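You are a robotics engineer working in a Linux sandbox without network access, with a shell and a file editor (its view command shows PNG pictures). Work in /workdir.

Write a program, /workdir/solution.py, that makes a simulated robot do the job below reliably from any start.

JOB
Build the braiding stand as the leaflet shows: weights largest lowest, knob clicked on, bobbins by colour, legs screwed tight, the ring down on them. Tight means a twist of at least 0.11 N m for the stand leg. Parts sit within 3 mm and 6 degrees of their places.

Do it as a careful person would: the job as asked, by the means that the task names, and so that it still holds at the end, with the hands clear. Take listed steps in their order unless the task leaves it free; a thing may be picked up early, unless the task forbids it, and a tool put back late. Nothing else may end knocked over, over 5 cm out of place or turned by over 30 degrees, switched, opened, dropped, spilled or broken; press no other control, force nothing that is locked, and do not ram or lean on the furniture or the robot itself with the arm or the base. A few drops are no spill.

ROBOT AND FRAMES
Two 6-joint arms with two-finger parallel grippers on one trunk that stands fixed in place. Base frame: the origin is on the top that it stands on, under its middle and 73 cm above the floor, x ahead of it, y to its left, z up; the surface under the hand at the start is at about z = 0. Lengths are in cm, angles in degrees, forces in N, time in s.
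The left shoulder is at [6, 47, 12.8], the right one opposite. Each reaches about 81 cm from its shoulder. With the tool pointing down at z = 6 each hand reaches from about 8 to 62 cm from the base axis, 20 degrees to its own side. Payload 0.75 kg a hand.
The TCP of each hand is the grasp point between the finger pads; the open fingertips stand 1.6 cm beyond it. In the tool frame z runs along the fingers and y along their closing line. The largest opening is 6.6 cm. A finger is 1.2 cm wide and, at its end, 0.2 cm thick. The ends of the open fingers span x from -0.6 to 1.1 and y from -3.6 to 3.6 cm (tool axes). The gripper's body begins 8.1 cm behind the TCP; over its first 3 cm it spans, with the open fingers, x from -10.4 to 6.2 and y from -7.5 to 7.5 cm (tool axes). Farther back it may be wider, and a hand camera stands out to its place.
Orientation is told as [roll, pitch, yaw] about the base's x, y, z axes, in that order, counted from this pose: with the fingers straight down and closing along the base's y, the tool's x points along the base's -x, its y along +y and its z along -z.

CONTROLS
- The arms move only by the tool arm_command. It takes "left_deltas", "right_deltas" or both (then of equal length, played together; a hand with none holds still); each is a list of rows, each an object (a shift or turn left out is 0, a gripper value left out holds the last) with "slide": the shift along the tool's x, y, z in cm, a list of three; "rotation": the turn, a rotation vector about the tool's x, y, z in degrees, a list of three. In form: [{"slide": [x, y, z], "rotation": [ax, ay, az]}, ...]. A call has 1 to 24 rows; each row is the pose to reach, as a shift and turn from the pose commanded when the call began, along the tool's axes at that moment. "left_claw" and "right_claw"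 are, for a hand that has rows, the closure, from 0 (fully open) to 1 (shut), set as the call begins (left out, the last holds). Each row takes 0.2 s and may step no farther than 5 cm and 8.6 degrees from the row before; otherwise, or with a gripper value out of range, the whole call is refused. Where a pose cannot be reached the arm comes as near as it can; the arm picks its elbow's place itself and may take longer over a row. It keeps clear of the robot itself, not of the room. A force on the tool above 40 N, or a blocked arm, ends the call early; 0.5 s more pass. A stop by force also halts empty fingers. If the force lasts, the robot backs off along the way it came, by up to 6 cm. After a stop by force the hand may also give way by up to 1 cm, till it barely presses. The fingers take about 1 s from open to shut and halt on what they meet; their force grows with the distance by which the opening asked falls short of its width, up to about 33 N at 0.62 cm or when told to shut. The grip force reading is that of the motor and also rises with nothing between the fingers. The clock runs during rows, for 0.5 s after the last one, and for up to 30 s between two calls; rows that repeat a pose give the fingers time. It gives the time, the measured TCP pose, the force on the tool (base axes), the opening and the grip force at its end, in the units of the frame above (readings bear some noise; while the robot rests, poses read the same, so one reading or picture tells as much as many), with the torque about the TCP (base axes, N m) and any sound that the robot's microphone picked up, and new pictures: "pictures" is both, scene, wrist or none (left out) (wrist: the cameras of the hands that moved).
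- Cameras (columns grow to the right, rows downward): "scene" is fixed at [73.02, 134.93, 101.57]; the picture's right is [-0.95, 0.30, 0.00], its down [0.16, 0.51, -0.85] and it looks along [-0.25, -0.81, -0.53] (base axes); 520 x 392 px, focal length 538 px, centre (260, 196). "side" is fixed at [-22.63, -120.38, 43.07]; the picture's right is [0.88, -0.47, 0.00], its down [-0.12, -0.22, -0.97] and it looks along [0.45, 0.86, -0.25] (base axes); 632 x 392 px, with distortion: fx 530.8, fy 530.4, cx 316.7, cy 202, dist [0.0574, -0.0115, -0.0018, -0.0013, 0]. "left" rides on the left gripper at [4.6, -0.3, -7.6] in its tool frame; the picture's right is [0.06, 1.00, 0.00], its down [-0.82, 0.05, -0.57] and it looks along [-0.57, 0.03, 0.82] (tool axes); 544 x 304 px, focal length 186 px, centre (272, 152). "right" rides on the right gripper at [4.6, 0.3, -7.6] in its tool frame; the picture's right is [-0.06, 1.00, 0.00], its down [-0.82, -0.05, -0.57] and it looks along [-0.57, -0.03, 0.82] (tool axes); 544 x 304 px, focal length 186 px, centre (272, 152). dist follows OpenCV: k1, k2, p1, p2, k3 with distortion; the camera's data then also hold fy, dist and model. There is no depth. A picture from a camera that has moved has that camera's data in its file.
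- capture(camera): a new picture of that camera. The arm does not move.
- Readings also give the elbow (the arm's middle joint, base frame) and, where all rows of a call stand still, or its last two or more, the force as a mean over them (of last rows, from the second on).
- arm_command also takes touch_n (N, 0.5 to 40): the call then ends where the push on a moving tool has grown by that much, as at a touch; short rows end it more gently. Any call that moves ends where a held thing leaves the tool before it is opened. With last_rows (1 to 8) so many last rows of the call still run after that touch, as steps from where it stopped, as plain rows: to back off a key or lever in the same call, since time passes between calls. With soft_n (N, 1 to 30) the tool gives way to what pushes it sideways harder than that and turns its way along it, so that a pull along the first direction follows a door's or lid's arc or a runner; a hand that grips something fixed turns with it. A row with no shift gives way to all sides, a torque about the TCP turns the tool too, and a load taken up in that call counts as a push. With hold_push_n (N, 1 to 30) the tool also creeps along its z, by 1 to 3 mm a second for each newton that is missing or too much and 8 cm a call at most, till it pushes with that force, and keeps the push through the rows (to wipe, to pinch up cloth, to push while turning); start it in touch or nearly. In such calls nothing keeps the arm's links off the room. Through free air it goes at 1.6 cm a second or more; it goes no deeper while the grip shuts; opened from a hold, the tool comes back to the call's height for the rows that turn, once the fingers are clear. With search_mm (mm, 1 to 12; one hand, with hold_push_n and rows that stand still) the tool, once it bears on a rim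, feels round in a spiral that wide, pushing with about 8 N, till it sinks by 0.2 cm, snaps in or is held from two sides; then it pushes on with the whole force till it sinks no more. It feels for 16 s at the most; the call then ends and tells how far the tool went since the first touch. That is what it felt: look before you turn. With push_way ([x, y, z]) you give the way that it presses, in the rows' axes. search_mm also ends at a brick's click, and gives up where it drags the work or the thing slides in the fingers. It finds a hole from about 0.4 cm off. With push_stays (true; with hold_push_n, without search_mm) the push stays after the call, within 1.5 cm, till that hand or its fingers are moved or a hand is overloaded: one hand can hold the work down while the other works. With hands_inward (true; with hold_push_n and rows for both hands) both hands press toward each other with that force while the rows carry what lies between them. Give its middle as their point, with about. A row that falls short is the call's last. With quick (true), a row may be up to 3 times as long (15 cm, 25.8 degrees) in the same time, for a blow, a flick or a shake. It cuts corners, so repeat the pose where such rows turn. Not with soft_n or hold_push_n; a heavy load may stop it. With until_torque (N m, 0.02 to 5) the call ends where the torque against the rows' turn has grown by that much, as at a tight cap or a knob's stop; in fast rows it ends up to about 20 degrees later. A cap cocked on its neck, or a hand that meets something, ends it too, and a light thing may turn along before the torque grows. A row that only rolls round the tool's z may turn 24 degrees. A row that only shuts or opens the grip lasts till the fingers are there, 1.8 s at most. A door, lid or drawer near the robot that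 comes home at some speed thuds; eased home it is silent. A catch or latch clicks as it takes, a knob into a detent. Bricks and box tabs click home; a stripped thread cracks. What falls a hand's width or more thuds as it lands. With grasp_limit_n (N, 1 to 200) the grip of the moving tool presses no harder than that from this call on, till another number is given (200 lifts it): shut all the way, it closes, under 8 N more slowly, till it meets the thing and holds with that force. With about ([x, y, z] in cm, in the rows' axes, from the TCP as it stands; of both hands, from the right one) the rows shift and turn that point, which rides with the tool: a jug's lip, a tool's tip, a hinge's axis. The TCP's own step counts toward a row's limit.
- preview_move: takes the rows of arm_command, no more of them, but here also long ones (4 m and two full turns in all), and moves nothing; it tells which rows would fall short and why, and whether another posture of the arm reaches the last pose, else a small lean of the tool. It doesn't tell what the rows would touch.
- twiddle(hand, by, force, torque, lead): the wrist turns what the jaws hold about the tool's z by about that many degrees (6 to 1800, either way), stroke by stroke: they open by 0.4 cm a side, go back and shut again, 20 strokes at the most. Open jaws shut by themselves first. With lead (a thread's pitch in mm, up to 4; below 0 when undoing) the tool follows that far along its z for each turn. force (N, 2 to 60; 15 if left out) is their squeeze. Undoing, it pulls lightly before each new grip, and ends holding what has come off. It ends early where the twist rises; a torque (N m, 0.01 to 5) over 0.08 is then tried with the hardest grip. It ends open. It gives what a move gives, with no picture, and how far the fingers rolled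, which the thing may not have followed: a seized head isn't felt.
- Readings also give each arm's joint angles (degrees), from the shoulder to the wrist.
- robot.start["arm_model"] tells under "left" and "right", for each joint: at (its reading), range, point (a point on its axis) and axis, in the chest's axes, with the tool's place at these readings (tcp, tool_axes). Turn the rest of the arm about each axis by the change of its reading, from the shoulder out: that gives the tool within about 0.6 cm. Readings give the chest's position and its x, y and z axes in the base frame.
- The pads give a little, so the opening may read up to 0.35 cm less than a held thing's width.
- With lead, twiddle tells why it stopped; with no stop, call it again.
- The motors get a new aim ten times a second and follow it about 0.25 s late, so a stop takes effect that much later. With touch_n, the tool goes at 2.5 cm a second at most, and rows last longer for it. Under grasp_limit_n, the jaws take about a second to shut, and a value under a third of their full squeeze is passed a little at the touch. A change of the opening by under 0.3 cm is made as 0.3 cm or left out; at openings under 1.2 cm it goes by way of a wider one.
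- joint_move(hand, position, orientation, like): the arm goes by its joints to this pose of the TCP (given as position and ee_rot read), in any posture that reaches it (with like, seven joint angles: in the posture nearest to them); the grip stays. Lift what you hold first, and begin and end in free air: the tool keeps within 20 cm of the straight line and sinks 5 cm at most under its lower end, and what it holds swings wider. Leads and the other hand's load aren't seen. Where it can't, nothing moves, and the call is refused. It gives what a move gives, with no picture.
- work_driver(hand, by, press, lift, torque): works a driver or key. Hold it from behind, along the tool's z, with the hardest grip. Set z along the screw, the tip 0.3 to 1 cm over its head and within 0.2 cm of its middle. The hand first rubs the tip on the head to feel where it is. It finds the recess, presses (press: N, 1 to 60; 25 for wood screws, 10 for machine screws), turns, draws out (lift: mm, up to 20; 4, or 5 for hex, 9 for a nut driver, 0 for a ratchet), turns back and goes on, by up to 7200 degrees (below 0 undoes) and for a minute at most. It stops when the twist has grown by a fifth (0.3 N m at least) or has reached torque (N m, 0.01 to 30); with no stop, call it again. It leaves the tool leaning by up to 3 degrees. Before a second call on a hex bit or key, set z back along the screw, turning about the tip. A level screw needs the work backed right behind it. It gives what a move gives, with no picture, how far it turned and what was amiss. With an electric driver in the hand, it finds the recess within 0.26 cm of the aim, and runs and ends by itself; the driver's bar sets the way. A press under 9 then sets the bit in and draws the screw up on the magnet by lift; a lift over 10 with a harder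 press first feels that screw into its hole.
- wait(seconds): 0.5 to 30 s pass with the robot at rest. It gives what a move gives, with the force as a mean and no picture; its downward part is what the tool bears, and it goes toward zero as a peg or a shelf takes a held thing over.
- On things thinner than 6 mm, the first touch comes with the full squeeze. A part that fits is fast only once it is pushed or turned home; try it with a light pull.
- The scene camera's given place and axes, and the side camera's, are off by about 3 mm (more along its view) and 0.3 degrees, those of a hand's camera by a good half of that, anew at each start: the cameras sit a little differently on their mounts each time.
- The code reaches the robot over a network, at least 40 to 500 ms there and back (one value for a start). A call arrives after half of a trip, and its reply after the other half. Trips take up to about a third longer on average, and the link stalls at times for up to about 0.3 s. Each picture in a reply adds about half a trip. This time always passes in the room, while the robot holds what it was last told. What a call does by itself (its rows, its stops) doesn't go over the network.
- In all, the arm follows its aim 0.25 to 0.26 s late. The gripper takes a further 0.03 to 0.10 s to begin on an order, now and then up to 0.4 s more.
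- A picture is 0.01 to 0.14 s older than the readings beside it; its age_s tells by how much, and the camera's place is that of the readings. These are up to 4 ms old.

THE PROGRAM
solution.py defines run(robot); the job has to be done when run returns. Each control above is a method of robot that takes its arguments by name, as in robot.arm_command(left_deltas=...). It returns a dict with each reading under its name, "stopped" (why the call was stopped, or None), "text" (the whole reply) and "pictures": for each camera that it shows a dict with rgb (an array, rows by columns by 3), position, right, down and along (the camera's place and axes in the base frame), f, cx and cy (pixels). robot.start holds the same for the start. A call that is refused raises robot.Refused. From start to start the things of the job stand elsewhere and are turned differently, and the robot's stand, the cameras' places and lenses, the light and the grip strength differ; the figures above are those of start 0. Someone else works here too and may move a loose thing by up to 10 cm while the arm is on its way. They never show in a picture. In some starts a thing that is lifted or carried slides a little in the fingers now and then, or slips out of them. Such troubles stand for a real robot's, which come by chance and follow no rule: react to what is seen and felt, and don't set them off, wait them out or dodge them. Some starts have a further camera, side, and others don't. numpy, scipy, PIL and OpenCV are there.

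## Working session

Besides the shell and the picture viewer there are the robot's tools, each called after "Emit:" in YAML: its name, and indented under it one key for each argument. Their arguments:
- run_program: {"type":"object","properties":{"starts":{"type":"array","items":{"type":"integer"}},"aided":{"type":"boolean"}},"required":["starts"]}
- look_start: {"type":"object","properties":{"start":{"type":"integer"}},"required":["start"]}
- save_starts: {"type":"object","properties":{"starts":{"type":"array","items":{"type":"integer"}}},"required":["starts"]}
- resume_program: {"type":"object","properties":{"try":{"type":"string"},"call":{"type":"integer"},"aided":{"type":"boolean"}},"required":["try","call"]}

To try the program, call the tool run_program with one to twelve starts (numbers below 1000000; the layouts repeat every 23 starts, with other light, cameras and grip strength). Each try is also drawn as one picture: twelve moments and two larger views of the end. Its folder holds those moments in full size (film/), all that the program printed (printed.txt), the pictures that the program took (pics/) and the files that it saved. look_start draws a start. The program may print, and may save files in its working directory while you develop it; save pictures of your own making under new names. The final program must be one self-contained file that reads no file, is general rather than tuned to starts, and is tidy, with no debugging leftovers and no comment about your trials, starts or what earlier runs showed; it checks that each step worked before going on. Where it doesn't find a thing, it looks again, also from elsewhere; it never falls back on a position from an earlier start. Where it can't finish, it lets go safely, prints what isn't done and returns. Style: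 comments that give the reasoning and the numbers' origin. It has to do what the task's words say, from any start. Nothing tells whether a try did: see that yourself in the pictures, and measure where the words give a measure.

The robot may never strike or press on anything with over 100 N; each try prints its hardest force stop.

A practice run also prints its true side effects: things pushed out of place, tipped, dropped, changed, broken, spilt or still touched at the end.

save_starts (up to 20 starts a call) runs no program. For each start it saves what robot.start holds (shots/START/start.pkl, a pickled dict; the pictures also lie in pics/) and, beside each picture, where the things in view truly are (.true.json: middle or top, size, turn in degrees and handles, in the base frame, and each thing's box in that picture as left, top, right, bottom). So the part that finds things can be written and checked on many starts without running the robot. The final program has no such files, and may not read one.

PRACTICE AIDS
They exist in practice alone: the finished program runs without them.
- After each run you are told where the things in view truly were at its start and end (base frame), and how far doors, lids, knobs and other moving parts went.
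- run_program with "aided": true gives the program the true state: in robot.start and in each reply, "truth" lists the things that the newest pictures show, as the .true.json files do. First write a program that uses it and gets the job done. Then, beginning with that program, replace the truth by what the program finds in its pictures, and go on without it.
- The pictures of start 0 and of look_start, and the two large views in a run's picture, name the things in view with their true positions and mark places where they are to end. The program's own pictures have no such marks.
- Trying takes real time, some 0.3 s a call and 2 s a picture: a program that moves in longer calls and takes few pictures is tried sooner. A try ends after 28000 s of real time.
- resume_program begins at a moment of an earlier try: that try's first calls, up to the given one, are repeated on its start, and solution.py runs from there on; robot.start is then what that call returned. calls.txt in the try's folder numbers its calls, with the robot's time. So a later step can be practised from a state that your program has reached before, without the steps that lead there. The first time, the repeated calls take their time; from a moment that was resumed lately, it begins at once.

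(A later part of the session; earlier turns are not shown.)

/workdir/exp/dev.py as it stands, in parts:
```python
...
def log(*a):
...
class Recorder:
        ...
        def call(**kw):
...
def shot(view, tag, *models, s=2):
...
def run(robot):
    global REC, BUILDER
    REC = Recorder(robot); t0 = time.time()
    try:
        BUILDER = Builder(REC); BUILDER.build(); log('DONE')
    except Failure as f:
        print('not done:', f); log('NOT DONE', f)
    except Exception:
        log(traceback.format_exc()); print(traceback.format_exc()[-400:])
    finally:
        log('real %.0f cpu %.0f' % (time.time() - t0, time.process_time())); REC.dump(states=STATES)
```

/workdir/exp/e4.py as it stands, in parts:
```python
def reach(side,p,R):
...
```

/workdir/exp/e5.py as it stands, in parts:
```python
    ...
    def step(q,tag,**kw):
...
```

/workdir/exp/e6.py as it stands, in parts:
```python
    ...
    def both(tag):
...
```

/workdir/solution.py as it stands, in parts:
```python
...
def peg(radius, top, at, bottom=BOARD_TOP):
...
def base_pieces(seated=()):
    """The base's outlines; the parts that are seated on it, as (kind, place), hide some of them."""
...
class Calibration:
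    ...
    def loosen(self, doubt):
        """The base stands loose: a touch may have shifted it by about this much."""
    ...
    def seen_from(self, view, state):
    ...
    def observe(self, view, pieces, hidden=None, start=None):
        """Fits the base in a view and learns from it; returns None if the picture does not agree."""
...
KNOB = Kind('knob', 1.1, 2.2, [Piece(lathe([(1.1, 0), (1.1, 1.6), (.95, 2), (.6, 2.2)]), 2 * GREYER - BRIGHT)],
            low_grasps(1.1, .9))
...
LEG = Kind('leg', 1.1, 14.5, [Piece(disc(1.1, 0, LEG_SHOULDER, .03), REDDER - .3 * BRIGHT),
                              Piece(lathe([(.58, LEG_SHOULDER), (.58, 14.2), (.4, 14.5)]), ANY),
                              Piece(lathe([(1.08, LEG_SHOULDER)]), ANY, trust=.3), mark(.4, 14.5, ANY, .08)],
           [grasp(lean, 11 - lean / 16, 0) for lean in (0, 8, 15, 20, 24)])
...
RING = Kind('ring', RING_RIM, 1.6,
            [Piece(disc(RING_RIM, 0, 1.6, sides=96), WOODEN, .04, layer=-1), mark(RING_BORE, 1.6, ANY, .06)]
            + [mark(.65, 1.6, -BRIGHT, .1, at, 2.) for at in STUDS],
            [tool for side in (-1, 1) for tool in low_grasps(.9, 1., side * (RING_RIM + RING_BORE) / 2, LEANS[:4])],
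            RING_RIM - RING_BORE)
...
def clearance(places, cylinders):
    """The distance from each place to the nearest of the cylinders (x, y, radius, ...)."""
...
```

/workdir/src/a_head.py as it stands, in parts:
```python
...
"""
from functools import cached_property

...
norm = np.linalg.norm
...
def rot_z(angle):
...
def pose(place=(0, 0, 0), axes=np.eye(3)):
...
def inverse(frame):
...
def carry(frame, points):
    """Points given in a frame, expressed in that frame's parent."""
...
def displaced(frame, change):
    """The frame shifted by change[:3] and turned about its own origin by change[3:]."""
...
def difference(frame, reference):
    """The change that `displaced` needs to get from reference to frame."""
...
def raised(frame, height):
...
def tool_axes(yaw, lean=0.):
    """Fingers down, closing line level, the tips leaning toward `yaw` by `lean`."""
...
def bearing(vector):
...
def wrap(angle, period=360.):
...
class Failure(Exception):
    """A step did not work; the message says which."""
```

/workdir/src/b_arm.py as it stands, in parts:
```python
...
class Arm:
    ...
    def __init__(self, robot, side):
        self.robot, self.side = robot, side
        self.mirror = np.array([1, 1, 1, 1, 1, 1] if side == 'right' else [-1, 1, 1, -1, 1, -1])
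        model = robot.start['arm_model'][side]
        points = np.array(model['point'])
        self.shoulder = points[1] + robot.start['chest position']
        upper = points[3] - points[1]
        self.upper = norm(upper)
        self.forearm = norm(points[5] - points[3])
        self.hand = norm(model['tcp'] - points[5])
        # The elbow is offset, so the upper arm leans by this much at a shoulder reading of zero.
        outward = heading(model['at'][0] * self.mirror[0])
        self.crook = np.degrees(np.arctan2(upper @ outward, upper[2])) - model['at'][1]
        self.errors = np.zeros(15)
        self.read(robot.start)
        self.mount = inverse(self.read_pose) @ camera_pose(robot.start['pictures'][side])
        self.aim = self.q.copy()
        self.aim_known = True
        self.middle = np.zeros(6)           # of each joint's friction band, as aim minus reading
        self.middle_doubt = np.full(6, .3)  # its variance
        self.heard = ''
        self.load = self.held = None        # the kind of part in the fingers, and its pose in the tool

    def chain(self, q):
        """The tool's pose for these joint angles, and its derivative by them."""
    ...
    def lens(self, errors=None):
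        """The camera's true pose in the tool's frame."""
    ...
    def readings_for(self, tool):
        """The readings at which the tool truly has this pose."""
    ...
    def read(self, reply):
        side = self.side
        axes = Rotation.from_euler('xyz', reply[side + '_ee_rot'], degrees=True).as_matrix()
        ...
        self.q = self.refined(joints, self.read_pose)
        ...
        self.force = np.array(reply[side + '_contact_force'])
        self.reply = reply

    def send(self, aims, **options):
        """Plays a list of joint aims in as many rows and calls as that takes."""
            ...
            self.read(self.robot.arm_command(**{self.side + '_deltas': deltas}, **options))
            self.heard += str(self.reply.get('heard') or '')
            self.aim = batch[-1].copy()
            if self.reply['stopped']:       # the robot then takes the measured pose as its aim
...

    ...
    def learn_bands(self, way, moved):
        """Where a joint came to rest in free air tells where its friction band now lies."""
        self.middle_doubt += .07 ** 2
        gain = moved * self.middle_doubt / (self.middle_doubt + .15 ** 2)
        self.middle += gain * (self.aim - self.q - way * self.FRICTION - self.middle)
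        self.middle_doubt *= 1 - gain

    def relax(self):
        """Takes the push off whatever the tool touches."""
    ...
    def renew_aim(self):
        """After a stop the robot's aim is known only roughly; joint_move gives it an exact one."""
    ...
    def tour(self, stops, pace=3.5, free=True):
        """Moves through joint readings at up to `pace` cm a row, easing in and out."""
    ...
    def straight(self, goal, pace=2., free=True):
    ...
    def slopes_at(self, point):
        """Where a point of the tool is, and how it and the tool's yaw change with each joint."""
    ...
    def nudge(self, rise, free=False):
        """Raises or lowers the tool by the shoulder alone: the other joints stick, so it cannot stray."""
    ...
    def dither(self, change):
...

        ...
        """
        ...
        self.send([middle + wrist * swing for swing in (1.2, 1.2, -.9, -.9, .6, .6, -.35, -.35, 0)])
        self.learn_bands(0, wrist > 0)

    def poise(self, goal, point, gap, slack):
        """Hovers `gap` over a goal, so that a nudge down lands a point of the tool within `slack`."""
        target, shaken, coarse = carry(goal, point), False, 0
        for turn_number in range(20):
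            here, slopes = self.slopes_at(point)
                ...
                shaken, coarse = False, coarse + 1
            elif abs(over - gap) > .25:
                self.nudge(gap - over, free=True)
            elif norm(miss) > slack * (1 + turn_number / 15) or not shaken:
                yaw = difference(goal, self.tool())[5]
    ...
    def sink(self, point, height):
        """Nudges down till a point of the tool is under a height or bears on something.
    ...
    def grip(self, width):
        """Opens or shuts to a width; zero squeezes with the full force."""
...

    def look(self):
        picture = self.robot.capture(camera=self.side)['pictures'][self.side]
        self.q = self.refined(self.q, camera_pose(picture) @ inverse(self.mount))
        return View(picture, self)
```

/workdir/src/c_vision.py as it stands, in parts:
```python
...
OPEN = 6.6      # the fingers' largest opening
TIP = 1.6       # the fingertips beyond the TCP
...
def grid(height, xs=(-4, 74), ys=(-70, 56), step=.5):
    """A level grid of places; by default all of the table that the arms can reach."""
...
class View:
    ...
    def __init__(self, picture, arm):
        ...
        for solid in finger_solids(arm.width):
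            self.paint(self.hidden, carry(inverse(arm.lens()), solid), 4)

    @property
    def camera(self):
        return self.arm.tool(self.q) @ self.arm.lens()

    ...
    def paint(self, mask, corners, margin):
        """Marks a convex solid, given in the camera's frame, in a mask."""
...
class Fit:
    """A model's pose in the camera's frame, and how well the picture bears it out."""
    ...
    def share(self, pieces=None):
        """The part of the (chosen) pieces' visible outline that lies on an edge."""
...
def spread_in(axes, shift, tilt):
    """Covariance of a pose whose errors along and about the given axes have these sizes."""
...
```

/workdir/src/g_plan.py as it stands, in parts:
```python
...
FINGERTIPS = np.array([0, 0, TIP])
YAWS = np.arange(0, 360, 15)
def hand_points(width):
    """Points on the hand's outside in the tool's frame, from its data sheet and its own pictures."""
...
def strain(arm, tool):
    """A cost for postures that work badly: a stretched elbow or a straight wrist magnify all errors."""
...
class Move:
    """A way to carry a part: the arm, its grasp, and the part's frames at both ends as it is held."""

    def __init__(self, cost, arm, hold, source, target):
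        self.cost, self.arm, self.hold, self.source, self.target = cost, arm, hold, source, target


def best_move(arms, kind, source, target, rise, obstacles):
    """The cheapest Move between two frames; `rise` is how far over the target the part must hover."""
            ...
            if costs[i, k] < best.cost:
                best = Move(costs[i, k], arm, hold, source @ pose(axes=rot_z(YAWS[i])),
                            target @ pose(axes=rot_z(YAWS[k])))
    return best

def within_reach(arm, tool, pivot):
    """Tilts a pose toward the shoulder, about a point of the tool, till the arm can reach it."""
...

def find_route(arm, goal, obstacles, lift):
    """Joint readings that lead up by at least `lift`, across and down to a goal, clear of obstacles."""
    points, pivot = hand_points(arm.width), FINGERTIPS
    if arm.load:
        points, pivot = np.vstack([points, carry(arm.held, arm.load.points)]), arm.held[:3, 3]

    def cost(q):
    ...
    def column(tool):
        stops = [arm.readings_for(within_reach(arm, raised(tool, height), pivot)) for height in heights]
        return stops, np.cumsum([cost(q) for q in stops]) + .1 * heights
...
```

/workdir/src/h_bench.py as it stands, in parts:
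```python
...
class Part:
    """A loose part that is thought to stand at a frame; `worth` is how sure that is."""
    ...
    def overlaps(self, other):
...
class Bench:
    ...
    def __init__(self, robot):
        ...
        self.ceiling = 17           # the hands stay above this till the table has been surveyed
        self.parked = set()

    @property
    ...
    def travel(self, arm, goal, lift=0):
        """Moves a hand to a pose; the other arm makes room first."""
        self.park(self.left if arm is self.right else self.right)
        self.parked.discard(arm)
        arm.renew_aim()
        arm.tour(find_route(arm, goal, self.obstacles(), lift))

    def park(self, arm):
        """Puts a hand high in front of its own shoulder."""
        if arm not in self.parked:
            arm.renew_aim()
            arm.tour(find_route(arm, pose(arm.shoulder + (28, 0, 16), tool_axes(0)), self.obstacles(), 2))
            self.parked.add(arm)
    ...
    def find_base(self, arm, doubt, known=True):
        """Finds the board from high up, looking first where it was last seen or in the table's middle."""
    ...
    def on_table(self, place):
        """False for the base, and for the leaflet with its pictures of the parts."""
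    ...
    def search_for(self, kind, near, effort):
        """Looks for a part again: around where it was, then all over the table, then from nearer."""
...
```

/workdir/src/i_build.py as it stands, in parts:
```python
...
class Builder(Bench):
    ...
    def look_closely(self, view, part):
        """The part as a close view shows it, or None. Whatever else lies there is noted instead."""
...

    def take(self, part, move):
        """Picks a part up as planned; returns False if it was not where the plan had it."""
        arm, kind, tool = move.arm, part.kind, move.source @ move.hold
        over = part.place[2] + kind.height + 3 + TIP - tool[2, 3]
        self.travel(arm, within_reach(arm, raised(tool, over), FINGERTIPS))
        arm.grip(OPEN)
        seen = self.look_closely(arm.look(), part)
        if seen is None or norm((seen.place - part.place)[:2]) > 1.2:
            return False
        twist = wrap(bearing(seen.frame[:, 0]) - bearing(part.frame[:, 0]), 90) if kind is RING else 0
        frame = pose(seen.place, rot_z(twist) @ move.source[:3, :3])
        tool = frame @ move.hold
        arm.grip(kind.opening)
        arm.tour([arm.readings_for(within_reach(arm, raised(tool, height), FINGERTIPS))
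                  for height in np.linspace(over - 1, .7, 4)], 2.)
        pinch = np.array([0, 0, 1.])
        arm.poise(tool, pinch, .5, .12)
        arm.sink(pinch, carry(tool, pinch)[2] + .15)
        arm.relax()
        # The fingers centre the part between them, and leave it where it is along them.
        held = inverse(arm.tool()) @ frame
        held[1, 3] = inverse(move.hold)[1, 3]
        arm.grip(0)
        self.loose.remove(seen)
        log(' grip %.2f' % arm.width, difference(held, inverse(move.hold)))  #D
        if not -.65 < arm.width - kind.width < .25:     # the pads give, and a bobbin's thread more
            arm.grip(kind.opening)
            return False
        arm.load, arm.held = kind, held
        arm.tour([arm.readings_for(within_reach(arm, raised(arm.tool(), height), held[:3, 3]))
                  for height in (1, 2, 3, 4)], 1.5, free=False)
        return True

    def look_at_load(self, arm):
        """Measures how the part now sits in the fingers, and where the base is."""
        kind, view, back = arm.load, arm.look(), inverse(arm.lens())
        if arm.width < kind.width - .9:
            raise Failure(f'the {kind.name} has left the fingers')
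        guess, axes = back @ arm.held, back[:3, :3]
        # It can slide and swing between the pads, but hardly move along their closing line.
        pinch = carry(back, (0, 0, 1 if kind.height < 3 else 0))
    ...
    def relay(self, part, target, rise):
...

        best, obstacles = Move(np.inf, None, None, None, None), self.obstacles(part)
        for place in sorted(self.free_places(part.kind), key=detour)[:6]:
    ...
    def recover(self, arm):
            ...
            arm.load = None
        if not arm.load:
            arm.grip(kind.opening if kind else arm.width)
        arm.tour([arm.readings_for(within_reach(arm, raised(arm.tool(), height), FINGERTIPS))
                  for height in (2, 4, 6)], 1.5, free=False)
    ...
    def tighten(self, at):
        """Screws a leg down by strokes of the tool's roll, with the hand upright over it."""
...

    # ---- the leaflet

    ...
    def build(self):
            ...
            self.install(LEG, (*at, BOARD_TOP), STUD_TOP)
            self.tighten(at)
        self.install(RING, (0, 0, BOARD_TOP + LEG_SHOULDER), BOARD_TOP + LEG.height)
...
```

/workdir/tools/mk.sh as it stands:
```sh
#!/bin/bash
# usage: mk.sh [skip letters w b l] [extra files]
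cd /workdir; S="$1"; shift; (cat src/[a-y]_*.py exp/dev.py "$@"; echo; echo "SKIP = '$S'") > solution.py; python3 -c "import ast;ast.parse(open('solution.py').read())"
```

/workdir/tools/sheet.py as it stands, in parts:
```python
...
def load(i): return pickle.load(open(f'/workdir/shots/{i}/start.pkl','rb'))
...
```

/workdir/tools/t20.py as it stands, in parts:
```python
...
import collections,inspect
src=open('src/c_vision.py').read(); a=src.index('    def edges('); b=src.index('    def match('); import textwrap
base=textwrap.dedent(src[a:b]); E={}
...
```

```bash
cd /workdir
python3 - <<'E'
s=open('src/b_arm.py').read()
s=s.replace('''        self.middle_doubt += .07 ** 2
        gain = moved * self.middle_doubt / (self.middle_doubt + .15 ** 2)
''','''        self.middle_doubt += .07 ** 2
        # The motors' aim scatters by about 0.07 cm at the tool, which is much for a stretched elbow.
        scatter = .07 * norm(np.linalg.pinv(self.chain(self.q)[1])[:, :3], axis=1)
        gain = moved * self.middle_doubt / (self.middle_doubt + .12 ** 2 + scatter ** 2)
''')
s=s.replace("        self.learn_bands(0, wrist > 0)\n","        self.learn_bands(0, np.arange(6) > 1)\n")
s=s.replace('''        for turn_number in range(20):''','''        for round_ in range(14):''')
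s=s.replace("elif abs(over - gap) > .25:","elif not -.3 < over - gap < .4:")
s=s.replace("elif norm(miss) > slack * (1 + turn_number / 15) or not shaken:","elif norm(miss) > slack + .012 * round_ or not shaken:")
s=s.replace('''        self.reply = reply
''','''        self.heard += str(reply.get('heard') or '')
        self.reply = reply
''').replace("            self.heard += str(self.reply.get('heard') or '')\n","")
s=s.replace("        self.errors = np.zeros(15)\n","        self.errors = np.zeros(15)\n        self.heard = ''\n").replace("        self.heard = ''\n        self.load","        self.load")
s=s.replace('''        picture = self.robot.capture(camera=self.side)['pictures'][self.side]
''','''        picture = self.robot.capture(camera=self.side)['pictures'][self.side]
''')
open('src/b_arm.py','w').write(s)

s=open('src/g_plan.py').read()
s=s.replace('''                best = Move(costs[i, k], arm, hold, source @ pose(axes=rot_z(YAWS[i])),
                            target @ pose(axes=rot_z(YAWS[k])))
''','''                best = Move(costs[i, k], arm, pose(axes=rot_z(YAWS[i])) @ hold,
                            target @ pose(axes=rot_z(YAWS[k] - YAWS[i])))
''')
s=s.replace('''    """A way to carry a part: the arm, its grasp, and the part's frames at both ends as it is held."""

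    def __init__(self, cost, arm, hold, source, target):
        self.cost, self.arm, self.hold, self.source, self.target = cost, arm, hold, source, target
''','''    """A way to carry a part: the arm, the tool's pose in the part's frame, and that frame at the end."""

    def __init__(self, cost=np.inf, arm=None, hold=None, target=None):
        self.cost, self.arm, self.hold, self.target = cost, arm, hold, target
''').replace("Move(np.inf, None, None, None, None)","Move()")
s=s.replace('''def find_route(''','''def plumb_line(arm, tool, heights):
    """Joint readings that hold the tool at these heights over a pose, as upright as reach allows."""
    pivot = arm.held[:3, 3] if arm.load else FINGERTIPS
    return [arm.readings_for(within_reach(arm, raised(tool, height), pivot)) for height in heights]


def find_route(''')
s=s.replace('''    points, pivot = hand_points(arm.width), FINGERTIPS
    if arm.load:
        points, pivot = np.vstack([points, carry(arm.held, arm.load.points)]), arm.held[:3, 3]
''','''    points = hand_points(arm.width)
    if arm.load:
        points = np.vstack([points, carry(arm.held, arm.load.points)])
''').replace("stops = [arm.readings_for(within_reach(arm, raised(tool, height), pivot)) for height in heights]","stops = plumb_line(arm, tool, heights)")
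open('src/g_plan.py','w').write(s)

s=open('src/h_bench.py').read()
s=s.replace('''                arm.grip(OPEN)
                views.append''','''                if not arm.load:
                    arm.grip(OPEN)
                views.append''')
open('src/h_bench.py','w').write(s)
s=open('src/c_vision.py').read()
s=s.replace('''            self.paint(self.hidden, carry(inverse(arm.lens()), solid), 4)
''','''            self.paint(self.hidden, carry(inverse(arm.lens()), solid), 4)
        self.fingers = self.hidden.copy()
        if arm.load:
            self.paint(self.hidden, carry(inverse(arm.lens()) @ arm.held, arm.load.points), 7)
''')
open('src/c_vision.py','w').write(s)

s=open('src/i_build.py').read()
a=s.index("    def take(self"); b=s.index("    # ---- the leaflet")
s=s[:a]+'''    def take(self, part, move):
        """Picks a part up as planned; returns False if it was not where the plan had it."""
        arm, kind, tool = move.arm, part.kind, part.frame @ move.hold
        over = part.place[2] + kind.height + 3 + TIP - tool[2, 3]
        self.travel(arm, raised(tool, over))
        arm.grip(OPEN)
        seen = self.look_closely(arm.look(), part)
        if seen is None or norm((seen.place - part.place)[:2]) > 1.2:
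            return False
        twist = wrap(bearing(seen.frame[:, 0]) - bearing(part.frame[:, 0]), 90) if kind is RING else 0
        frame = pose(seen.place, rot_z(twist + bearing(part.frame[:, 0])))
        tool = frame @ move.hold
        arm.grip(kind.opening)
        arm.tour(plumb_line(arm, tool, np.linspace(over - 1, .7, 4)), 2.)
        pinch = np.array([0, 0, 1.])
        arm.poise(tool, pinch, .5, .12)
        arm.sink(pinch, carry(tool, pinch)[2] + .15)
        arm.relax()
        # The fingers centre the part between them, and leave it where it is along them.
        held = inverse(arm.tool()) @ frame
        held[1, 3] = inverse(move.hold)[1, 3]
        arm.grip(0)
        self.loose.remove(seen)
        log(' grip %.2f' % arm.width, difference(held, inverse(move.hold)))  #D
        if not -.65 < arm.width - kind.width < .25:     # the pads give, and a bobbin's thread more
            arm.grip(kind.opening)
            return False
        arm.load, arm.held = kind, held
        arm.tour(plumb_line(arm, arm.tool(), (1, 2, 3, 4)), 1.5, free=False)
        return True

    def look_at_load(self, arm):
        """Measures how the part now sits in the fingers, and tells whether the base is in its place."""
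        kind, view, back = arm.load, arm.look(), inverse(arm.lens())
        if arm.has_lost_load():
            raise Failure(f'the {kind.name} has left the fingers')
        guess, axes = back @ arm.held, back[:3, :3]
        # It can slide and swing between the pads, but hardly move along their closing line.
        pinch = carry(back, (0, 0, 1 if kind.height < 3 else 0))
        lever = np.eye(6)
        lever[:3, 3:] = np.radians(np.cross(np.eye(3), guess[:3, 3] - pinch)).T
        for slide, swing in ((.25, 2), (.6, 7)):
            spread = lever @ spread_in(axes, (slide, .08, slide), (1, swing, 2 if kind is RING else .01)) @ lever.T
            starts = [lever @ np.r_[axes @ (x, 0, z), axes @ (0, angle, 0)]
                      for x in (0, -slide, slide) for z in (0, -slide, slide)
                      for angle in ((0,) if swing < 5 else (0, -swing, swing))]
            fit = max((view.fit(kind.pieces, guess, spread, (6, 4, 3, 2, 2), view.fingers, displaced(guess, start))
                       for start in starts), key=Fit.share)
            log('  load %.2f %d' % (fit.share(), fit.count), difference(arm.lens() @ fit.frame, arm.held), arm.width)  #D
            if fit.share() > .72:
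                break
        if fit.share() > .45:
            arm.held = arm.lens() @ fit.frame
        view.paint(view.hidden, carry(back @ arm.held, kind.points), 5)
        seen = self.calibration.observe(view, base_pieces(self.seated))
        shot(view, 'load', (fit.frame, kind.pieces), (self.calibration.seen_from(view, self.calibration.state), base_pieces(self.seated)))  #D
        return seen

    @staticmethod
    def tool_for(arm, frame):
        """The tool's pose that brings the held part to a frame."""
        return frame @ inverse(arm.held)

    def let_go(self, arm):
        """Opens without pressing on anything, and rises clear of the part."""
        kind, top = arm.load, carry(arm.tool() @ arm.held, (0, 0, arm.load.height))[2]
        arm.relax()
        arm.load = None
        arm.grip(kind.opening)
        over = top + 1.5 - carry(arm.tool(), FINGERTIPS)[2]
        arm.tour(plumb_line(arm, arm.tool(), np.linspace(0, over, 5)[1:]), 2.)

    # ---- putting it on the table

    def free_places(self, kind):
        """Places on the table with room for a part and the fingers around it."""
        places = grid(0, (8, 50), (-40, 40), 2.).reshape(-1, 3)
        return [at for at in places[clearance(places, self.obstacles()) > kind.radius + 2.2] if self.on_table(at)]

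    def put_down(self, arm, frame):
        kind, foot = arm.load, arm.held[:3, 3]
        self.travel(arm, self.tool_for(arm, raised(frame, 3)))
        self.look_at_load(arm)
        arm.straight(self.tool_for(arm, raised(frame, .6)))
        arm.sink(foot, -.5)
        frame = arm.tool() @ arm.held
        self.loose.append(Part(kind, pose(frame[:3, 3], rot_z(bearing(frame[:, 0]))), 1))
        self.let_go(arm)

    def relay(self, part, target, rise):
        """The best Move to a place on the table from which the other arm can go on, costed with both."""
        def detour(place):
            spans = [norm((place - arm.shoulder)[:2]) for arm in self.arms]
            return max(50, *spans) + .05 * norm(place - part.place)

        best, obstacles = Move(), self.obstacles(part)
        for place in sorted(self.free_places(part.kind), key=detour)[:6]:
            first = best_move(self.arms, part.kind, part.frame, pose(place), 1, obstacles)
            first.cost += 3 + best_move(self.arms, part.kind, pose(place), target, rise, obstacles).cost
            best = min(best, first, key=lambda move: move.cost)
        return best

    # ---- putting it on its peg

    def thread(self, arm, seat, top, yaw):
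        """Lowers the held part over its peg; `seat` is in the base's frame, `top` the peg's height.

        The base stands loose and would be dragged along by a part that feels around on the peg.
        So the part comes straight down, and if it lands on the peg it lifts and tries anew where
        the hole is most likely to be, given the places at which it was not.
        """
        def frame(height, aside=(0, 0)):
            return self.base @ pose((*seat[:2] + aside, height), rot_z(yaw))

        kind = arm.load
        self.travel(arm, self.tool_for(arm, frame(top + 2)))
        self.look_at_load(arm)
        arm.straight(self.tool_for(arm, frame(top + .8)))
        # The pictures place part and peg to about 0.1 cm, and the chamfers catch about 0.13 cm.
        spots = grid(0, (-.48, .5), (-.48, .5), .04).reshape(-1, 3)[:, :2]
        belief = 1 / (1 + (norm(spots, axis=1) / .2) ** 2) ** 3
        catch = np.exp(-(cdist(spots, spots) / .16) ** 2)
        for _ in range(14):
            # The ring hides the base; it goes by the view that was taken just before it was lifted.
            if not self.look_at_load(arm) and kind is not RING:
                raise Failure('the base is not where it was')
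            foot, aside = arm.held[:3, 3], spots[np.argmax(catch @ belief)]
            arm.poise(self.tool_for(arm, frame(top, aside)), foot, .6, .05)
            arm.nudge(top - .1 - arm.slopes_at(foot)[0][2])
            entered = arm.sink(foot, top - (.6 if kind in (LEG, RING) else .45))
            landed = carry(inverse(self.base) @ arm.tool(), foot) - (*seat[:2], top)
            log(' peck', aside, entered, landed)  #D
            if entered:
                return
            belief *= 1 - .85 * np.exp(-(norm(spots - landed[:2], axis=1) / .14) ** 4)
            self.calibration.loosen(.03)
            arm.nudge(top + .7 - arm.slopes_at(foot)[0][2])
        raise Failure(f'the {kind.name} does not go onto its peg')

    def mount(self, arm, seat, top, yaw):
        """Threads the held part on, lowers it to its seat and lets go once a picture shows it there."""
        kind = arm.load
        self.thread(arm, seat, top, yaw)
        # A leg rests on its thread, 0.4 cm up, till it is screwed down.
        foot, rest = arm.held[:3, 3], seat[2] + (.4 if kind is LEG else 0)
        if arm.slopes_at(foot)[0][2] > rest + 1:
            frame = arm.tool() @ arm.held
            frame[:3, 3] = carry(self.base, (*seat[:2], rest + .3))
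            arm.straight(self.tool_for(arm, frame), .8, free=False)
        arm.heard = ''
        arm.sink(foot, rest + (-.3 if kind in (KNOB, LEG, RING) else .15))
        self.calibration.loosen(.2)
        if kind is KNOB:
            self.press(arm)
        else:
            arm.relax()
            self.look_at_load(arm)
            miss = carry(inverse(self.base) @ arm.tool(), arm.held[:3, 3]) - (*seat[:2], rest)
            log(' seat', miss, arm.heard)  #D
            if norm(miss[:2]) > .5 or miss[2] > .55:
                raise Failure(f'the {kind.name} does not reach its seat')
        self.seated.append((kind, seat))
        self.let_go(arm)

    @staticmethod
    def press(arm):
        """Presses harder, some 4 N a nudge and short of the 40 N stop, till the knob's catch snaps."""
        with suppress(Failure):
            for _ in range(7):
                if 'snap' not in arm.heard and arm.force[2] < 32:
                    arm.nudge(-.3)
                    log('   press', arm.tool()[2, 3], arm.force, arm.heard)  #D

    def credit(self, part):
        """How sure a part is; less so if the same spot looks more like something else."""
        rival = any(other.worth > part.worth and other.overlaps(part) for other in self.loose)
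        return min(part.worth, .8) - .12 * rival

    def choose(self, kind, seat, top, near):
        """A part of this kind, looked for if need be, a Move for it, and whether that ends at the seat."""
        effort = 0
        while True:
            parts = [part for part in self.loose if part.kind is kind]
            surest = max(map(self.credit, parts), default=0)
            if surest < .6 - .05 * effort:
                if effort == 4:
                    raise GivenUp(f'the {kind.name} was not found within reach')
                self.search_for(kind, near, effort)
                effort += 1
                continue
            target, rise = self.base @ pose(seat), top + .8 - seat[2]
            part, move = min(((part, best_move(self.arms, kind, part.frame, target, rise, self.obstacles(part)))
                              for part in parts if self.credit(part) > surest - .08), key=lambda pair: pair[1].cost)
            relay = self.relay(part, target, rise) if move.cost > 6 and kind is not LEG else move
            log(' move %.1f relay %.1f' % (move.cost, relay.cost), part.place)  #D
            if min(move.cost, relay.cost) < np.inf:
                return (part, move, True) if move.cost <= relay.cost else (part, relay, False)
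            self.loose.remove(part)

    def install(self, kind, seat, top):
        """Finds a part of this kind and mounts it, by way of the table where no one arm reaches both."""
        seat, near, move, trouble = np.array(seat, float), None, None, f'the {kind.name} could not be picked up'
        log('INSTALL', kind.name, seat)  #D
        for _ in range(10):
            try:
                if not (move and move.arm.load):
                    part, move, direct = self.choose(kind, seat, top, near)
                    log('  %s lean %.0f' % (move.arm.side, np.degrees(np.arccos(min(1, -move.hold[2, 2])))), move.arm.readings_for(part.frame @ move.hold), move.arm.readings_for(move.target @ move.hold))  #D
                    near, yaw = part.place.copy(), bearing((inverse(self.base) @ move.target)[:, 0])
                    if kind is RING:
                        self.look_at_stand(move.arm, move.target @ move.hold)
                    if not self.take(part, move):
                        continue
                if direct:
                    return self.mount(move.arm, seat, top, yaw)
                self.put_down(move.arm, move.target)
            except Failure as failure:
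                log('FAILURE', failure)  #D
                trouble = str(failure)
                self.recover()
        raise GivenUp(trouble)

    def look_at_stand(self, arm, tool):
        """Calibrates an arm on the base from just over a pose, so that it can go there blind."""
        self.travel(arm, raised(tool, 4))
        arm.grip(OPEN)
        view = arm.look()
        seen = self.calibration.observe(view, base_pieces(self.seated))
        shot(view, 'stand', (self.calibration.seen_from(view, self.calibration.state), base_pieces(self.seated)))  #D
        if not seen:
            raise Failure('the base is not where it was')

    def recover(self):
        """Lifts the working hand clear after a mishap, and finds the base anew."""
        arm = self.working
        with suppress(Failure):
            if arm.load and arm.has_lost_load():
                arm.load = None
            if not arm.load:
                arm.grip(arm.width + 1.6)
            arm.tour(plumb_line(arm, arm.tool(), (2, 4, 6)), 1.5, free=False)
            self.find_base(arm, 2)

    # ---- screwing a leg tight

    def screw(self, at):
        """Screws a leg down by strokes of the tool's roll, with the hand upright over it."""
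        def upright(arm):
            """The grip's pose: so low that the rail clears the legs' tops by 2 cm, which spares reach."""
            place = carry(self.base, (*at, 11.5))
            return pose(place, tool_axes(bearing(place - arm.shoulder) + 150))

        def twist():
            arm.send([arm.aim + 2.5 * roll, arm.aim + 5 * roll])
            return abs(np.dot(arm.reply[arm.side + '_torque'], arm.tool()[:3, 2]))

        arm, roll = min(self.arms, key=lambda arm: strain(arm, upright(arm))), np.eye(6)[5]
        log('TIGHTEN', arm.side, arm.readings_for(upright(arm)))  #D
        self.travel(arm, raised(upright(arm), 8.5))
        arm.grip(4.6)
        arm.tour(plumb_line(arm, upright(arm), (6, 4, 2, .3)), 2.)
        for _ in range(8):      # the thread has 3.2 turns, a stroke 0.8
            arm.renew_aim()
            view = arm.look()
            seen = self.calibration.observe(view, base_pieces(self.seated))
            shot(view, 'screw', (self.calibration.seen_from(view, self.calibration.state), base_pieces(self.seated)))  #D
            arm.poise(upright(arm), np.zeros(3), 0, .08)
            arm.grip(0)
            if abs(arm.width - LEG.width) > .5:
                raise Failure('the leg is not between the fingers')
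            arm.send([arm.aim + 290 * roll], until_torque=.09)
            log('  stroke', bool(arm.reply['stopped']), arm.q, carry(inverse(self.base) @ arm.tool(), np.zeros(3)) - (*at, 0), arm.width)  #D
            # The reading scatters by 0.04 N m, so take the mean of four. The pads slip at about
            # 0.2 N m, which keeps the thread from being stripped.
            twists = [twist() for _ in range(4)] if arm.reply['stopped'] else [0]
            if len(twists) > 1: log('   twist', np.array(twists), '%.1f' % (arm.aim[5] - arm.q[5]), arm.heard)  #D
            arm.relax()
            arm.grip(3.8)
            self.calibration.loosen(.15)
            if np.mean(twists) >= .14:
                arm.tour(plumb_line(arm, arm.tool(), (2, 4, 6, 8.5)), 2.)
                return
            arm.send([arm.aim + (-150 - arm.q[5]) * roll])
        raise Failure('a leg does not get tight')

    def persist(self, step, *arguments):
        """Tries a step up to three times."""
        for _ in range(3):
            try:
                return step(*arguments)
            except Failure as failure:
                log('FAILURE', failure)  #D
                trouble = str(failure)
                self.recover()
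        raise GivenUp(trouble)

'''+s[b:]
s=s.replace("            self.tighten(at)","            self.persist(self.screw, at)")
open('src/i_build.py','w').write(s)

s=open('src/a_head.py').read()
s=s.replace("from functools import","from contextlib import suppress\nfrom functools import")
s=s.replace('''    """A step did not work; the message says which."""
''','''    """A step did not work, and may be tried again; the message says which."""


class GivenUp(Exception):
    """A step did not work in all its tries."""
''')
open('src/a_head.py','w').write(s)
s=open('src/b_arm.py').read()
s=s.replace('''    def look(self):''','''    def has_lost_load(self):
        return self.width < self.load.width - .9

    def look(self):''')
open('src/b_arm.py','w').write(s)
s=open('src/h_bench.py').read()
s=s.replace("        self.parked = set()\n","        self.parked, self.working = set(), self.left\n")
s=s.replace("        self.parked.discard(arm)\n","        self.parked.discard(arm)\n        self.working = arm\n")
s=s.replace('''        if arm not in self.parked:
''','''        if arm not in self.parked:
            self.working = arm
''')
open('src/h_bench.py','w').write(s)
s=open('exp/dev.py').read()
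s=s.replace("except Failure as f:","except (Failure, GivenUp) as f:")
open('exp/dev.py','w').write(s)
E
tools/mk.sh ''; python3 -m pyflakes solution.py 2>/dev/null | head
```

```text
(no output)
```

Emit:
run_program:
  starts: [0,3,5,10,18,19]

```text
start 0: the program ran to its end; ended at 560 s after 312 calls; force stops 0; side effects: none; picture: runs/024_start0/film.png
truly, at the start (base frame, cm): braiding stand base middle [36.2, -2.0, 4.1], turned -83.0 degrees; largest counterweight middle [44.3, -38.5, 0.6], turned -36.0 degrees; large counterweight middle [53.6, -28.7, 0.6], turned -22.0 degrees; small counterweight middle [25.0, -34.1, 0.6], turned -127.0 degrees; smallest counterweight middle [31.5, -47.4, 0.6], turned 113.0 degrees; braiding bobbin middle [42.1, -19.8, 1.8], turned -119.0 degrees; braiding bobbin middle [23.2, -46.2, 1.8], turned -7.0 degrees; braiding bobbin middle [11.7, -11.2, 1.8], turned 109.0 degrees; braiding bobbin middle [35.5, -34.9, 1.8], turned -150.0 degrees; braiding bobbin middle [25.9, -40.5, 1.8], turned 104.0 degrees; braiding bobbin middle [13.2, -22.5, 1.8], turned -109.0 degrees; braiding bobbin middle [23.3, -25.1, 1.8], turned 32.0 degrees; braiding bobbin middle [34.1, -19.7, 1.8], turned -63.0 degrees; top ring middle [39.9, 26.7, 0.8], turned -68.0 degrees; weight knob middle [47.3, -27.9, 1.1], turned -88.0 degrees; stand leg middle [19.1, 31.9, 8.7], turned -105.0 degrees
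truly, at the end (base frame, cm): braiding stand base middle [36.2, -2.0, 4.1], turned -83.0 degrees; largest counterweight middle [36.2, -2.0, 2.8], turned 46.0 degrees; large counterweight middle [36.2, -2.0, 4.0], turned 44.0 degrees; small counterweight middle [36.2, -2.0, 5.2], turned -121.0 degrees; smallest counterweight middle [36.2, -2.0, 6.4], turned 165.0 degrees; braiding bobbin middle [42.1, -19.8, 1.8], turned -119.0 degrees; braiding bobbin middle [23.2, -46.2, 1.8], turned -7.0 degrees; braiding bobbin middle [45.0, 2.2, 4.0], turned 134.0 degrees; braiding bobbin middle [35.5, -34.9, 1.8], turned -150.0 degrees; braiding bobbin middle [25.9, -40.5, 1.8], turned 104.0 degrees; braiding bobbin middle [13.2, -22.5, 1.8], turned -109.0 degrees; braiding bobbin middle [23.3, -25.1, 1.8], turned 32.0 degrees; braiding bobbin middle [34.1, -19.7, 1.8], turned -63.0 degrees; top ring middle [39.9, 26.7, 0.8], turned -68.0 degrees; weight knob middle [36.2, -2.0, 8.2], turned -65.0 degrees; stand leg middle [19.1, 31.9, 8.7], turned -105.0 degrees
not done: the yellow bobbin could not be picked up

start 3: the program ran to its end; ended at 1014 s after 662 calls; force stops 0; side effects: bs bobbin blue2 is still touched; picture: runs/024_start3/film.png
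truly, at the start (base frame, cm): braiding stand base middle [30.7, -0.1, 4.1], turned -92.0 degrees; largest counterweight middle [53.1, -26.5, 0.6], turned 79.0 degrees; large counterweight middle [40.8, -18.6, 0.6], turned -25.0 degrees; small counterweight middle [24.0, -47.4, 0.6], turned -61.0 degrees; smallest counterweight middle [54.5, -44.7, 0.6], turned -135.0 degrees; braiding bobbin middle [28.6, -24.5, 1.8], turned 42.0 degrees; braiding bobbin middle [11.2, -28.7, 1.8], turned 137.0 degrees; braiding bobbin middle [12.3, -17.8, 1.8], turned 100.0 degrees; braiding bobbin middle [29.7, -33.2, 1.8], turned -112.0 degrees; braiding bobbin middle [36.7, -44.1, 1.8], turned -70.0 degrees; braiding bobbin middle [20.9, -17.0, 1.8], turned 34.0 degrees; braiding bobbin middle [19.8, -24.1, 1.8], turned 137.0 degrees; braiding bobbin middle [31.1, -16.6, 1.8], turned 35.0 degrees; top ring middle [40.8, 25.9, 0.8], turned -70.0 degrees; weight knob middle [34.9, -30.2, 1.1], turned -19.0 degrees; stand leg middle [24.1, 34.9, 8.7], turned -109.0 degrees
truly, at the end (base frame, cm): braiding stand base middle [30.7, -0.1, 4.1], turned -92.0 degrees; largest counterweight middle [30.7, -0.2, 2.8], turned 73.0 degrees; large counterweight middle [30.7, -0.1, 4.0], turned 0.0 degrees; small counterweight middle [30.7, -0.2, 5.2], turned -138.0 degrees; smallest counterweight middle [30.7, -0.1, 6.4], turned -108.0 degrees; braiding bobbin middle [39.7, -3.6, 4.0], turned 51.0 degrees; braiding bobbin middle [21.6, 3.3, 4.0], turned 141.0 degrees; braiding bobbin middle [40.0, 2.6, 4.0], turned 95.0 degrees; braiding bobbin middle [21.3, -2.9, 4.0], turned -72.0 degrees; braiding bobbin middle [36.7, -44.1, 1.8], turned -70.0 degrees; braiding bobbin middle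 [29.3, -28.8, 34.9], turned 72.0 degrees; braiding bobbin middle [33.4, -9.5, 4.0], turned 125.0 degrees; braiding bobbin middle [28.0, 9.1, 4.0], turned 48.0 degrees; top ring middle [40.8, 25.9, 0.8], turned -70.0 degrees; weight knob middle [30.7, -0.1, 8.2], turned 9.0 degrees; stand leg middle [24.1, 34.9, 8.7], turned -109.0 degrees
not done: the base is not where it was

start 5: the program ran to its end; ended at 571 s after 328 calls; force stops 0; side effects: none; picture: runs/024_start5/film.png
truly, at the start (base frame, cm): braiding stand base middle [20.4, 8.6, 4.1], turned -3.0 degrees; largest counterweight middle [8.8, -16.9, 0.6], turned -161.0 degrees; large counterweight middle [40.7, 6.6, 0.6], turned -98.0 degrees; small counterweight middle [11.1, -30.9, 0.6], turned -91.0 degrees; smallest counterweight middle [62.9, -17.0, 0.6], turned 141.0 degrees; braiding bobbin middle [39.4, -7.4, 1.8], turned -91.0 degrees; braiding bobbin middle [34.2, -25.9, 1.8], turned 74.0 degrees; braiding bobbin middle [26.1, -11.6, 1.8], turned -111.0 degrees; braiding bobbin middle [46.7, -17.1, 1.8], turned -78.0 degrees; braiding bobbin middle [41.5, -25.0, 1.8], turned 179.0 degrees; braiding bobbin middle [19.3, -9.9, 1.8], turned -149.0 degrees; braiding bobbin middle [32.0, -15.3, 1.8], turned 160.0 degrees; braiding bobbin middle [33.1, -7.6, 1.8], turned -98.0 degrees; top ring middle [36.0, 32.9, 0.8], turned -82.0 degrees; weight knob middle [41.9, -16.8, 1.1], turned -86.0 degrees; stand leg middle [21.2, 41.8, 8.7], turned -94.0 degrees
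truly, at the end (base frame, cm): braiding stand base middle [20.4, 8.6, 4.1], turned -3.0 degrees; largest counterweight middle [20.4, 8.6, 2.8], turned -167.0 degrees; large counterweight middle [20.3, 8.6, 4.0], turned -128.0 degrees; small counterweight middle [20.3, 8.5, 5.2], turned -93.0 degrees; smallest counterweight middle [20.4, 8.6, 6.4], turned -180.0 degrees; braiding bobbin middle [39.4, -7.4, 1.8], turned -91.0 degrees; braiding bobbin middle [34.2, -25.9, 1.8], turned 74.0 degrees; braiding bobbin middle [17.7, 18.0, 4.0], turned -55.0 degrees; braiding bobbin middle [46.7, -17.1, 1.8], turned -78.0 degrees; braiding bobbin middle [41.5, -25.0, 1.8], turned 179.0 degrees; braiding bobbin middle [19.3, -9.9, 1.8], turned -149.0 degrees; braiding bobbin middle [32.0, -15.3, 1.8], turned 160.0 degrees; braiding bobbin middle [33.1, -7.6, 1.8], turned -98.0 degrees; top ring middle [36.0, 32.9, 0.8], turned -82.0 degrees; weight knob middle [20.4, 8.6, 8.2], turned -13.0 degrees; stand leg middle [21.2, 41.8, 8.7], turned -94.0 degrees
not done: the yellow bobbin could not be picked up

start 10: the program ran to its end; ended at 2834 s after 1545 calls; force stops 0; side effects: none; picture: runs/024_start10/film.png
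truly, at the start (base frame, cm): braiding stand base middle [35.7, 10.2, 4.1], turned -92.0 degrees; largest counterweight middle [41.5, -20.0, 0.6], turned -153.0 degrees; large counterweight middle [15.4, 6.2, 0.6], turned 108.0 degrees; small counterweight middle [9.9, -17.8, 0.6], turned -87.0 degrees; smallest counterweight middle [41.5, -12.2, 0.6], turned 47.0 degrees; braiding bobbin middle [33.1, -19.0, 1.8], turned 52.0 degrees; braiding bobbin middle [18.5, -32.8, 1.8], turned -23.0 degrees; braiding bobbin middle [14.6, -9.2, 1.8], turned 119.0 degrees; braiding bobbin middle [38.8, -29.7, 1.8], turned 89.0 degrees; braiding bobbin middle [46.1, -38.7, 1.8], turned -125.0 degrees; braiding bobbin middle [25.7, -20.0, 1.8], turned -75.0 degrees; braiding bobbin middle [18.5, -22.8, 1.8], turned 178.0 degrees; braiding bobbin middle [23.6, -7.7, 1.8], turned 13.0 degrees; top ring middle [37.4, 35.0, 0.8], turned -76.0 degrees; weight knob middle [49.4, -16.6, 1.1], turned -125.0 degrees; stand leg middle [9.4, 32.4, 8.7], turned -69.0 degrees
truly, at the end (base frame, cm): braiding stand base middle [35.4, 10.4, 4.1], turned -94.0 degrees; largest counterweight middle [35.5, 10.5, 2.8], turned -97.0 degrees; large counterweight middle [35.4, 10.5, 4.0], turned 104.0 degrees; small counterweight middle [35.5, 10.5, 5.2], turned -46.0 degrees; smallest counterweight middle [35.4, 10.5, 6.4], turned 104.0 degrees; braiding bobbin middle [44.4, 6.8, 4.0], turned 90.0 degrees; braiding bobbin middle [26.5, 14.1, 4.0], turned 16.0 degrees; braiding bobbin middle [44.8, 13.0, 4.0], turned 170.0 degrees; braiding bobbin middle [26.1, 7.9, 4.0], turned 124.0 degrees; braiding bobbin middle [31.7, 1.5, 4.0], turned -27.0 degrees; braiding bobbin middle [39.1,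 19.4, 4.0], turned -11.0 degrees; braiding bobbin middle [38.0, 1.1, 4.0], turned 167.0 degrees; braiding bobbin middle [32.9, 19.8, 4.0], turned 51.0 degrees; top ring middle [35.5, 10.4, 16.0], turned -94.0 degrees; weight knob middle [35.4, 10.4, 8.2], turned -84.0 degrees; stand leg middle [31.7, 14.7, 9.5], turned -58.0 degrees

start 18: the program ran to its end; ended at 691 s after 439 calls; force stops 0; side effects: none; picture: runs/024_start18/film.png
truly, at the start (base frame, cm): braiding stand base middle [27.8, -1.8, 4.1], turned 89.0 degrees; largest counterweight middle [46.2, -48.2, 0.6], turned -165.0 degrees; large counterweight middle [53.6, -33.1, 0.6], turned 147.0 degrees; small counterweight middle [15.6, -34.1, 0.6], turned 124.0 degrees; smallest counterweight middle [47.4, -24.5, 0.6], turned 44.0 degrees; braiding bobbin middle [42.2, -18.9, 1.8], turned -103.0 degrees; braiding bobbin middle [19.0, -41.2, 1.8], turned -87.0 degrees; braiding bobbin middle [17.5, -19.0, 1.8], turned 112.0 degrees; braiding bobbin middle [37.3, -34.3, 1.8], turned 117.0 degrees; braiding bobbin middle [26.2, -43.3, 1.8], turned -18.0 degrees; braiding bobbin middle [26.7, -20.7, 1.8], turned 11.0 degrees; braiding bobbin middle [29.4, -32.7, 1.8], turned 4.0 degrees; braiding bobbin middle [45.6, -8.1, 1.8], turned 167.0 degrees; top ring middle [36.7, 23.9, 0.8], turned -64.0 degrees; weight knob middle [60.5, -27.0, 1.1], turned 160.0 degrees; stand leg middle [15.9, 33.8, 8.7], turned -80.0 degrees
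truly, at the end (base frame, cm): braiding stand base middle [27.8, -1.8, 4.1], turned 88.0 degrees; largest counterweight middle [27.7, -1.8, 2.8], turned -137.0 degrees; large counterweight middle [27.8, -1.8, 4.0], turned -152.0 degrees; small counterweight middle [27.8, -1.8, 5.2], turned 105.0 degrees; smallest counterweight middle [27.8, -1.8, 6.4], turned 118.0 degrees; braiding bobbin middle [36.9, -5.2, 4.0], turned -100.0 degrees; braiding bobbin middle [25.3, -37.9, 1.8], turned -88.0 degrees; braiding bobbin middle [37.1, 1.1, 4.0], turned 82.0 degrees; braiding bobbin middle [18.5, -4.7, 4.0], turned 160.0 degrees; braiding bobbin middle [26.2, -43.3, 1.8], turned -18.0 degrees; braiding bobbin middle [26.7, -20.7, 1.8], turned 11.0 degrees; braiding bobbin middle [29.4, -32.7, 1.8], turned 4.0 degrees; braiding bobbin middle [45.6, -8.1, 1.8], turned 167.0 degrees; top ring middle [36.7, 23.9, 0.8], turned -64.0 degrees; weight knob middle [27.8, -1.8, 8.2], turned -157.0 degrees; stand leg middle [15.9, 33.8, 8.7], turned -80.0 degrees
not done: the red bobbin could not be picked up

start 19: the program ran to its end; ended at 596 s after 344 calls; force stops 0; side effects: none; picture: runs/024_start19/film.png
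truly, at the start (base frame, cm): braiding stand base middle [36.9, -0.7, 4.1], turned -84.0 degrees; largest counterweight middle [48.3, -43.9, 0.6], turned 176.0 degrees; large counterweight middle [11.7, -2.5, 0.6], turned 30.0 degrees; small counterweight middle [47.9, -23.9, 0.6], turned 167.0 degrees; smallest counterweight middle [40.1, -44.6, 0.6], turned 72.0 degrees; braiding bobbin middle [38.8, -25.6, 1.8], turned -100.0 degrees; braiding bobbin middle [23.2, -37.8, 1.8], turned 55.0 degrees; braiding bobbin middle [14.9, -10.6, 1.8], turned -137.0 degrees; braiding bobbin middle [21.7, -24.3, 1.8], turned 2.0 degrees; braiding bobbin middle [37.1, -35.2, 1.8], turned 114.0 degrees; braiding bobbin middle [12.3, -26.1, 1.8], turned 174.0 degrees; braiding bobbin middle [30.8, -35.4, 1.8], turned -76.0 degrees; braiding bobbin middle [30.9, -20.0, 1.8], turned -85.0 degrees; top ring middle [40.1, 31.3, 0.8], turned 107.0 degrees; weight knob middle [56.4, -30.9, 1.1], turned 13.0 degrees; stand leg middle [24.4, 33.5, 8.7], turned -109.0 degrees
truly, at the end (base frame, cm): braiding stand base middle [36.9, -0.7, 4.1], turned -84.0 degrees; largest counterweight middle [36.9, -0.7, 2.8], turned -88.0 degrees; large counterweight middle [36.9, -0.7, 4.0], turned -9.0 degrees; small counterweight middle [36.9, -0.7, 5.2], turned 174.0 degrees; smallest counterweight middle [36.9, -0.7, 6.4], turned 125.0 degrees; braiding bobbin middle [38.8, -25.6, 1.8], turned -100.0 degrees; braiding bobbin middle [23.2, -37.8, 1.8], turned 55.0 degrees; braiding bobbin middle [45.7, 3.4, 4.0], turned -122.0 degrees; braiding bobbin middle [21.7, -24.3, 1.8], turned 2.0 degrees; braiding bobbin middle [37.1, -35.2, 1.8], turned 114.0 degrees; braiding bobbin middle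 [12.3, -26.1, 1.8], turned 174.0 degrees; braiding bobbin middle [30.8, -35.4, 1.8], turned -76.0 degrees; braiding bobbin middle [30.9, -20.0, 1.8], turned -85.0 degrees; top ring middle [40.1, 31.3, 0.8], turned 107.0 degrees; weight knob middle [36.9, -0.7, 8.2], turned 50.0 degrees; stand leg middle [24.4, 33.5, 8.7], turned -109.0 degrees
not done: the yellow bobbin could not be picked up
```

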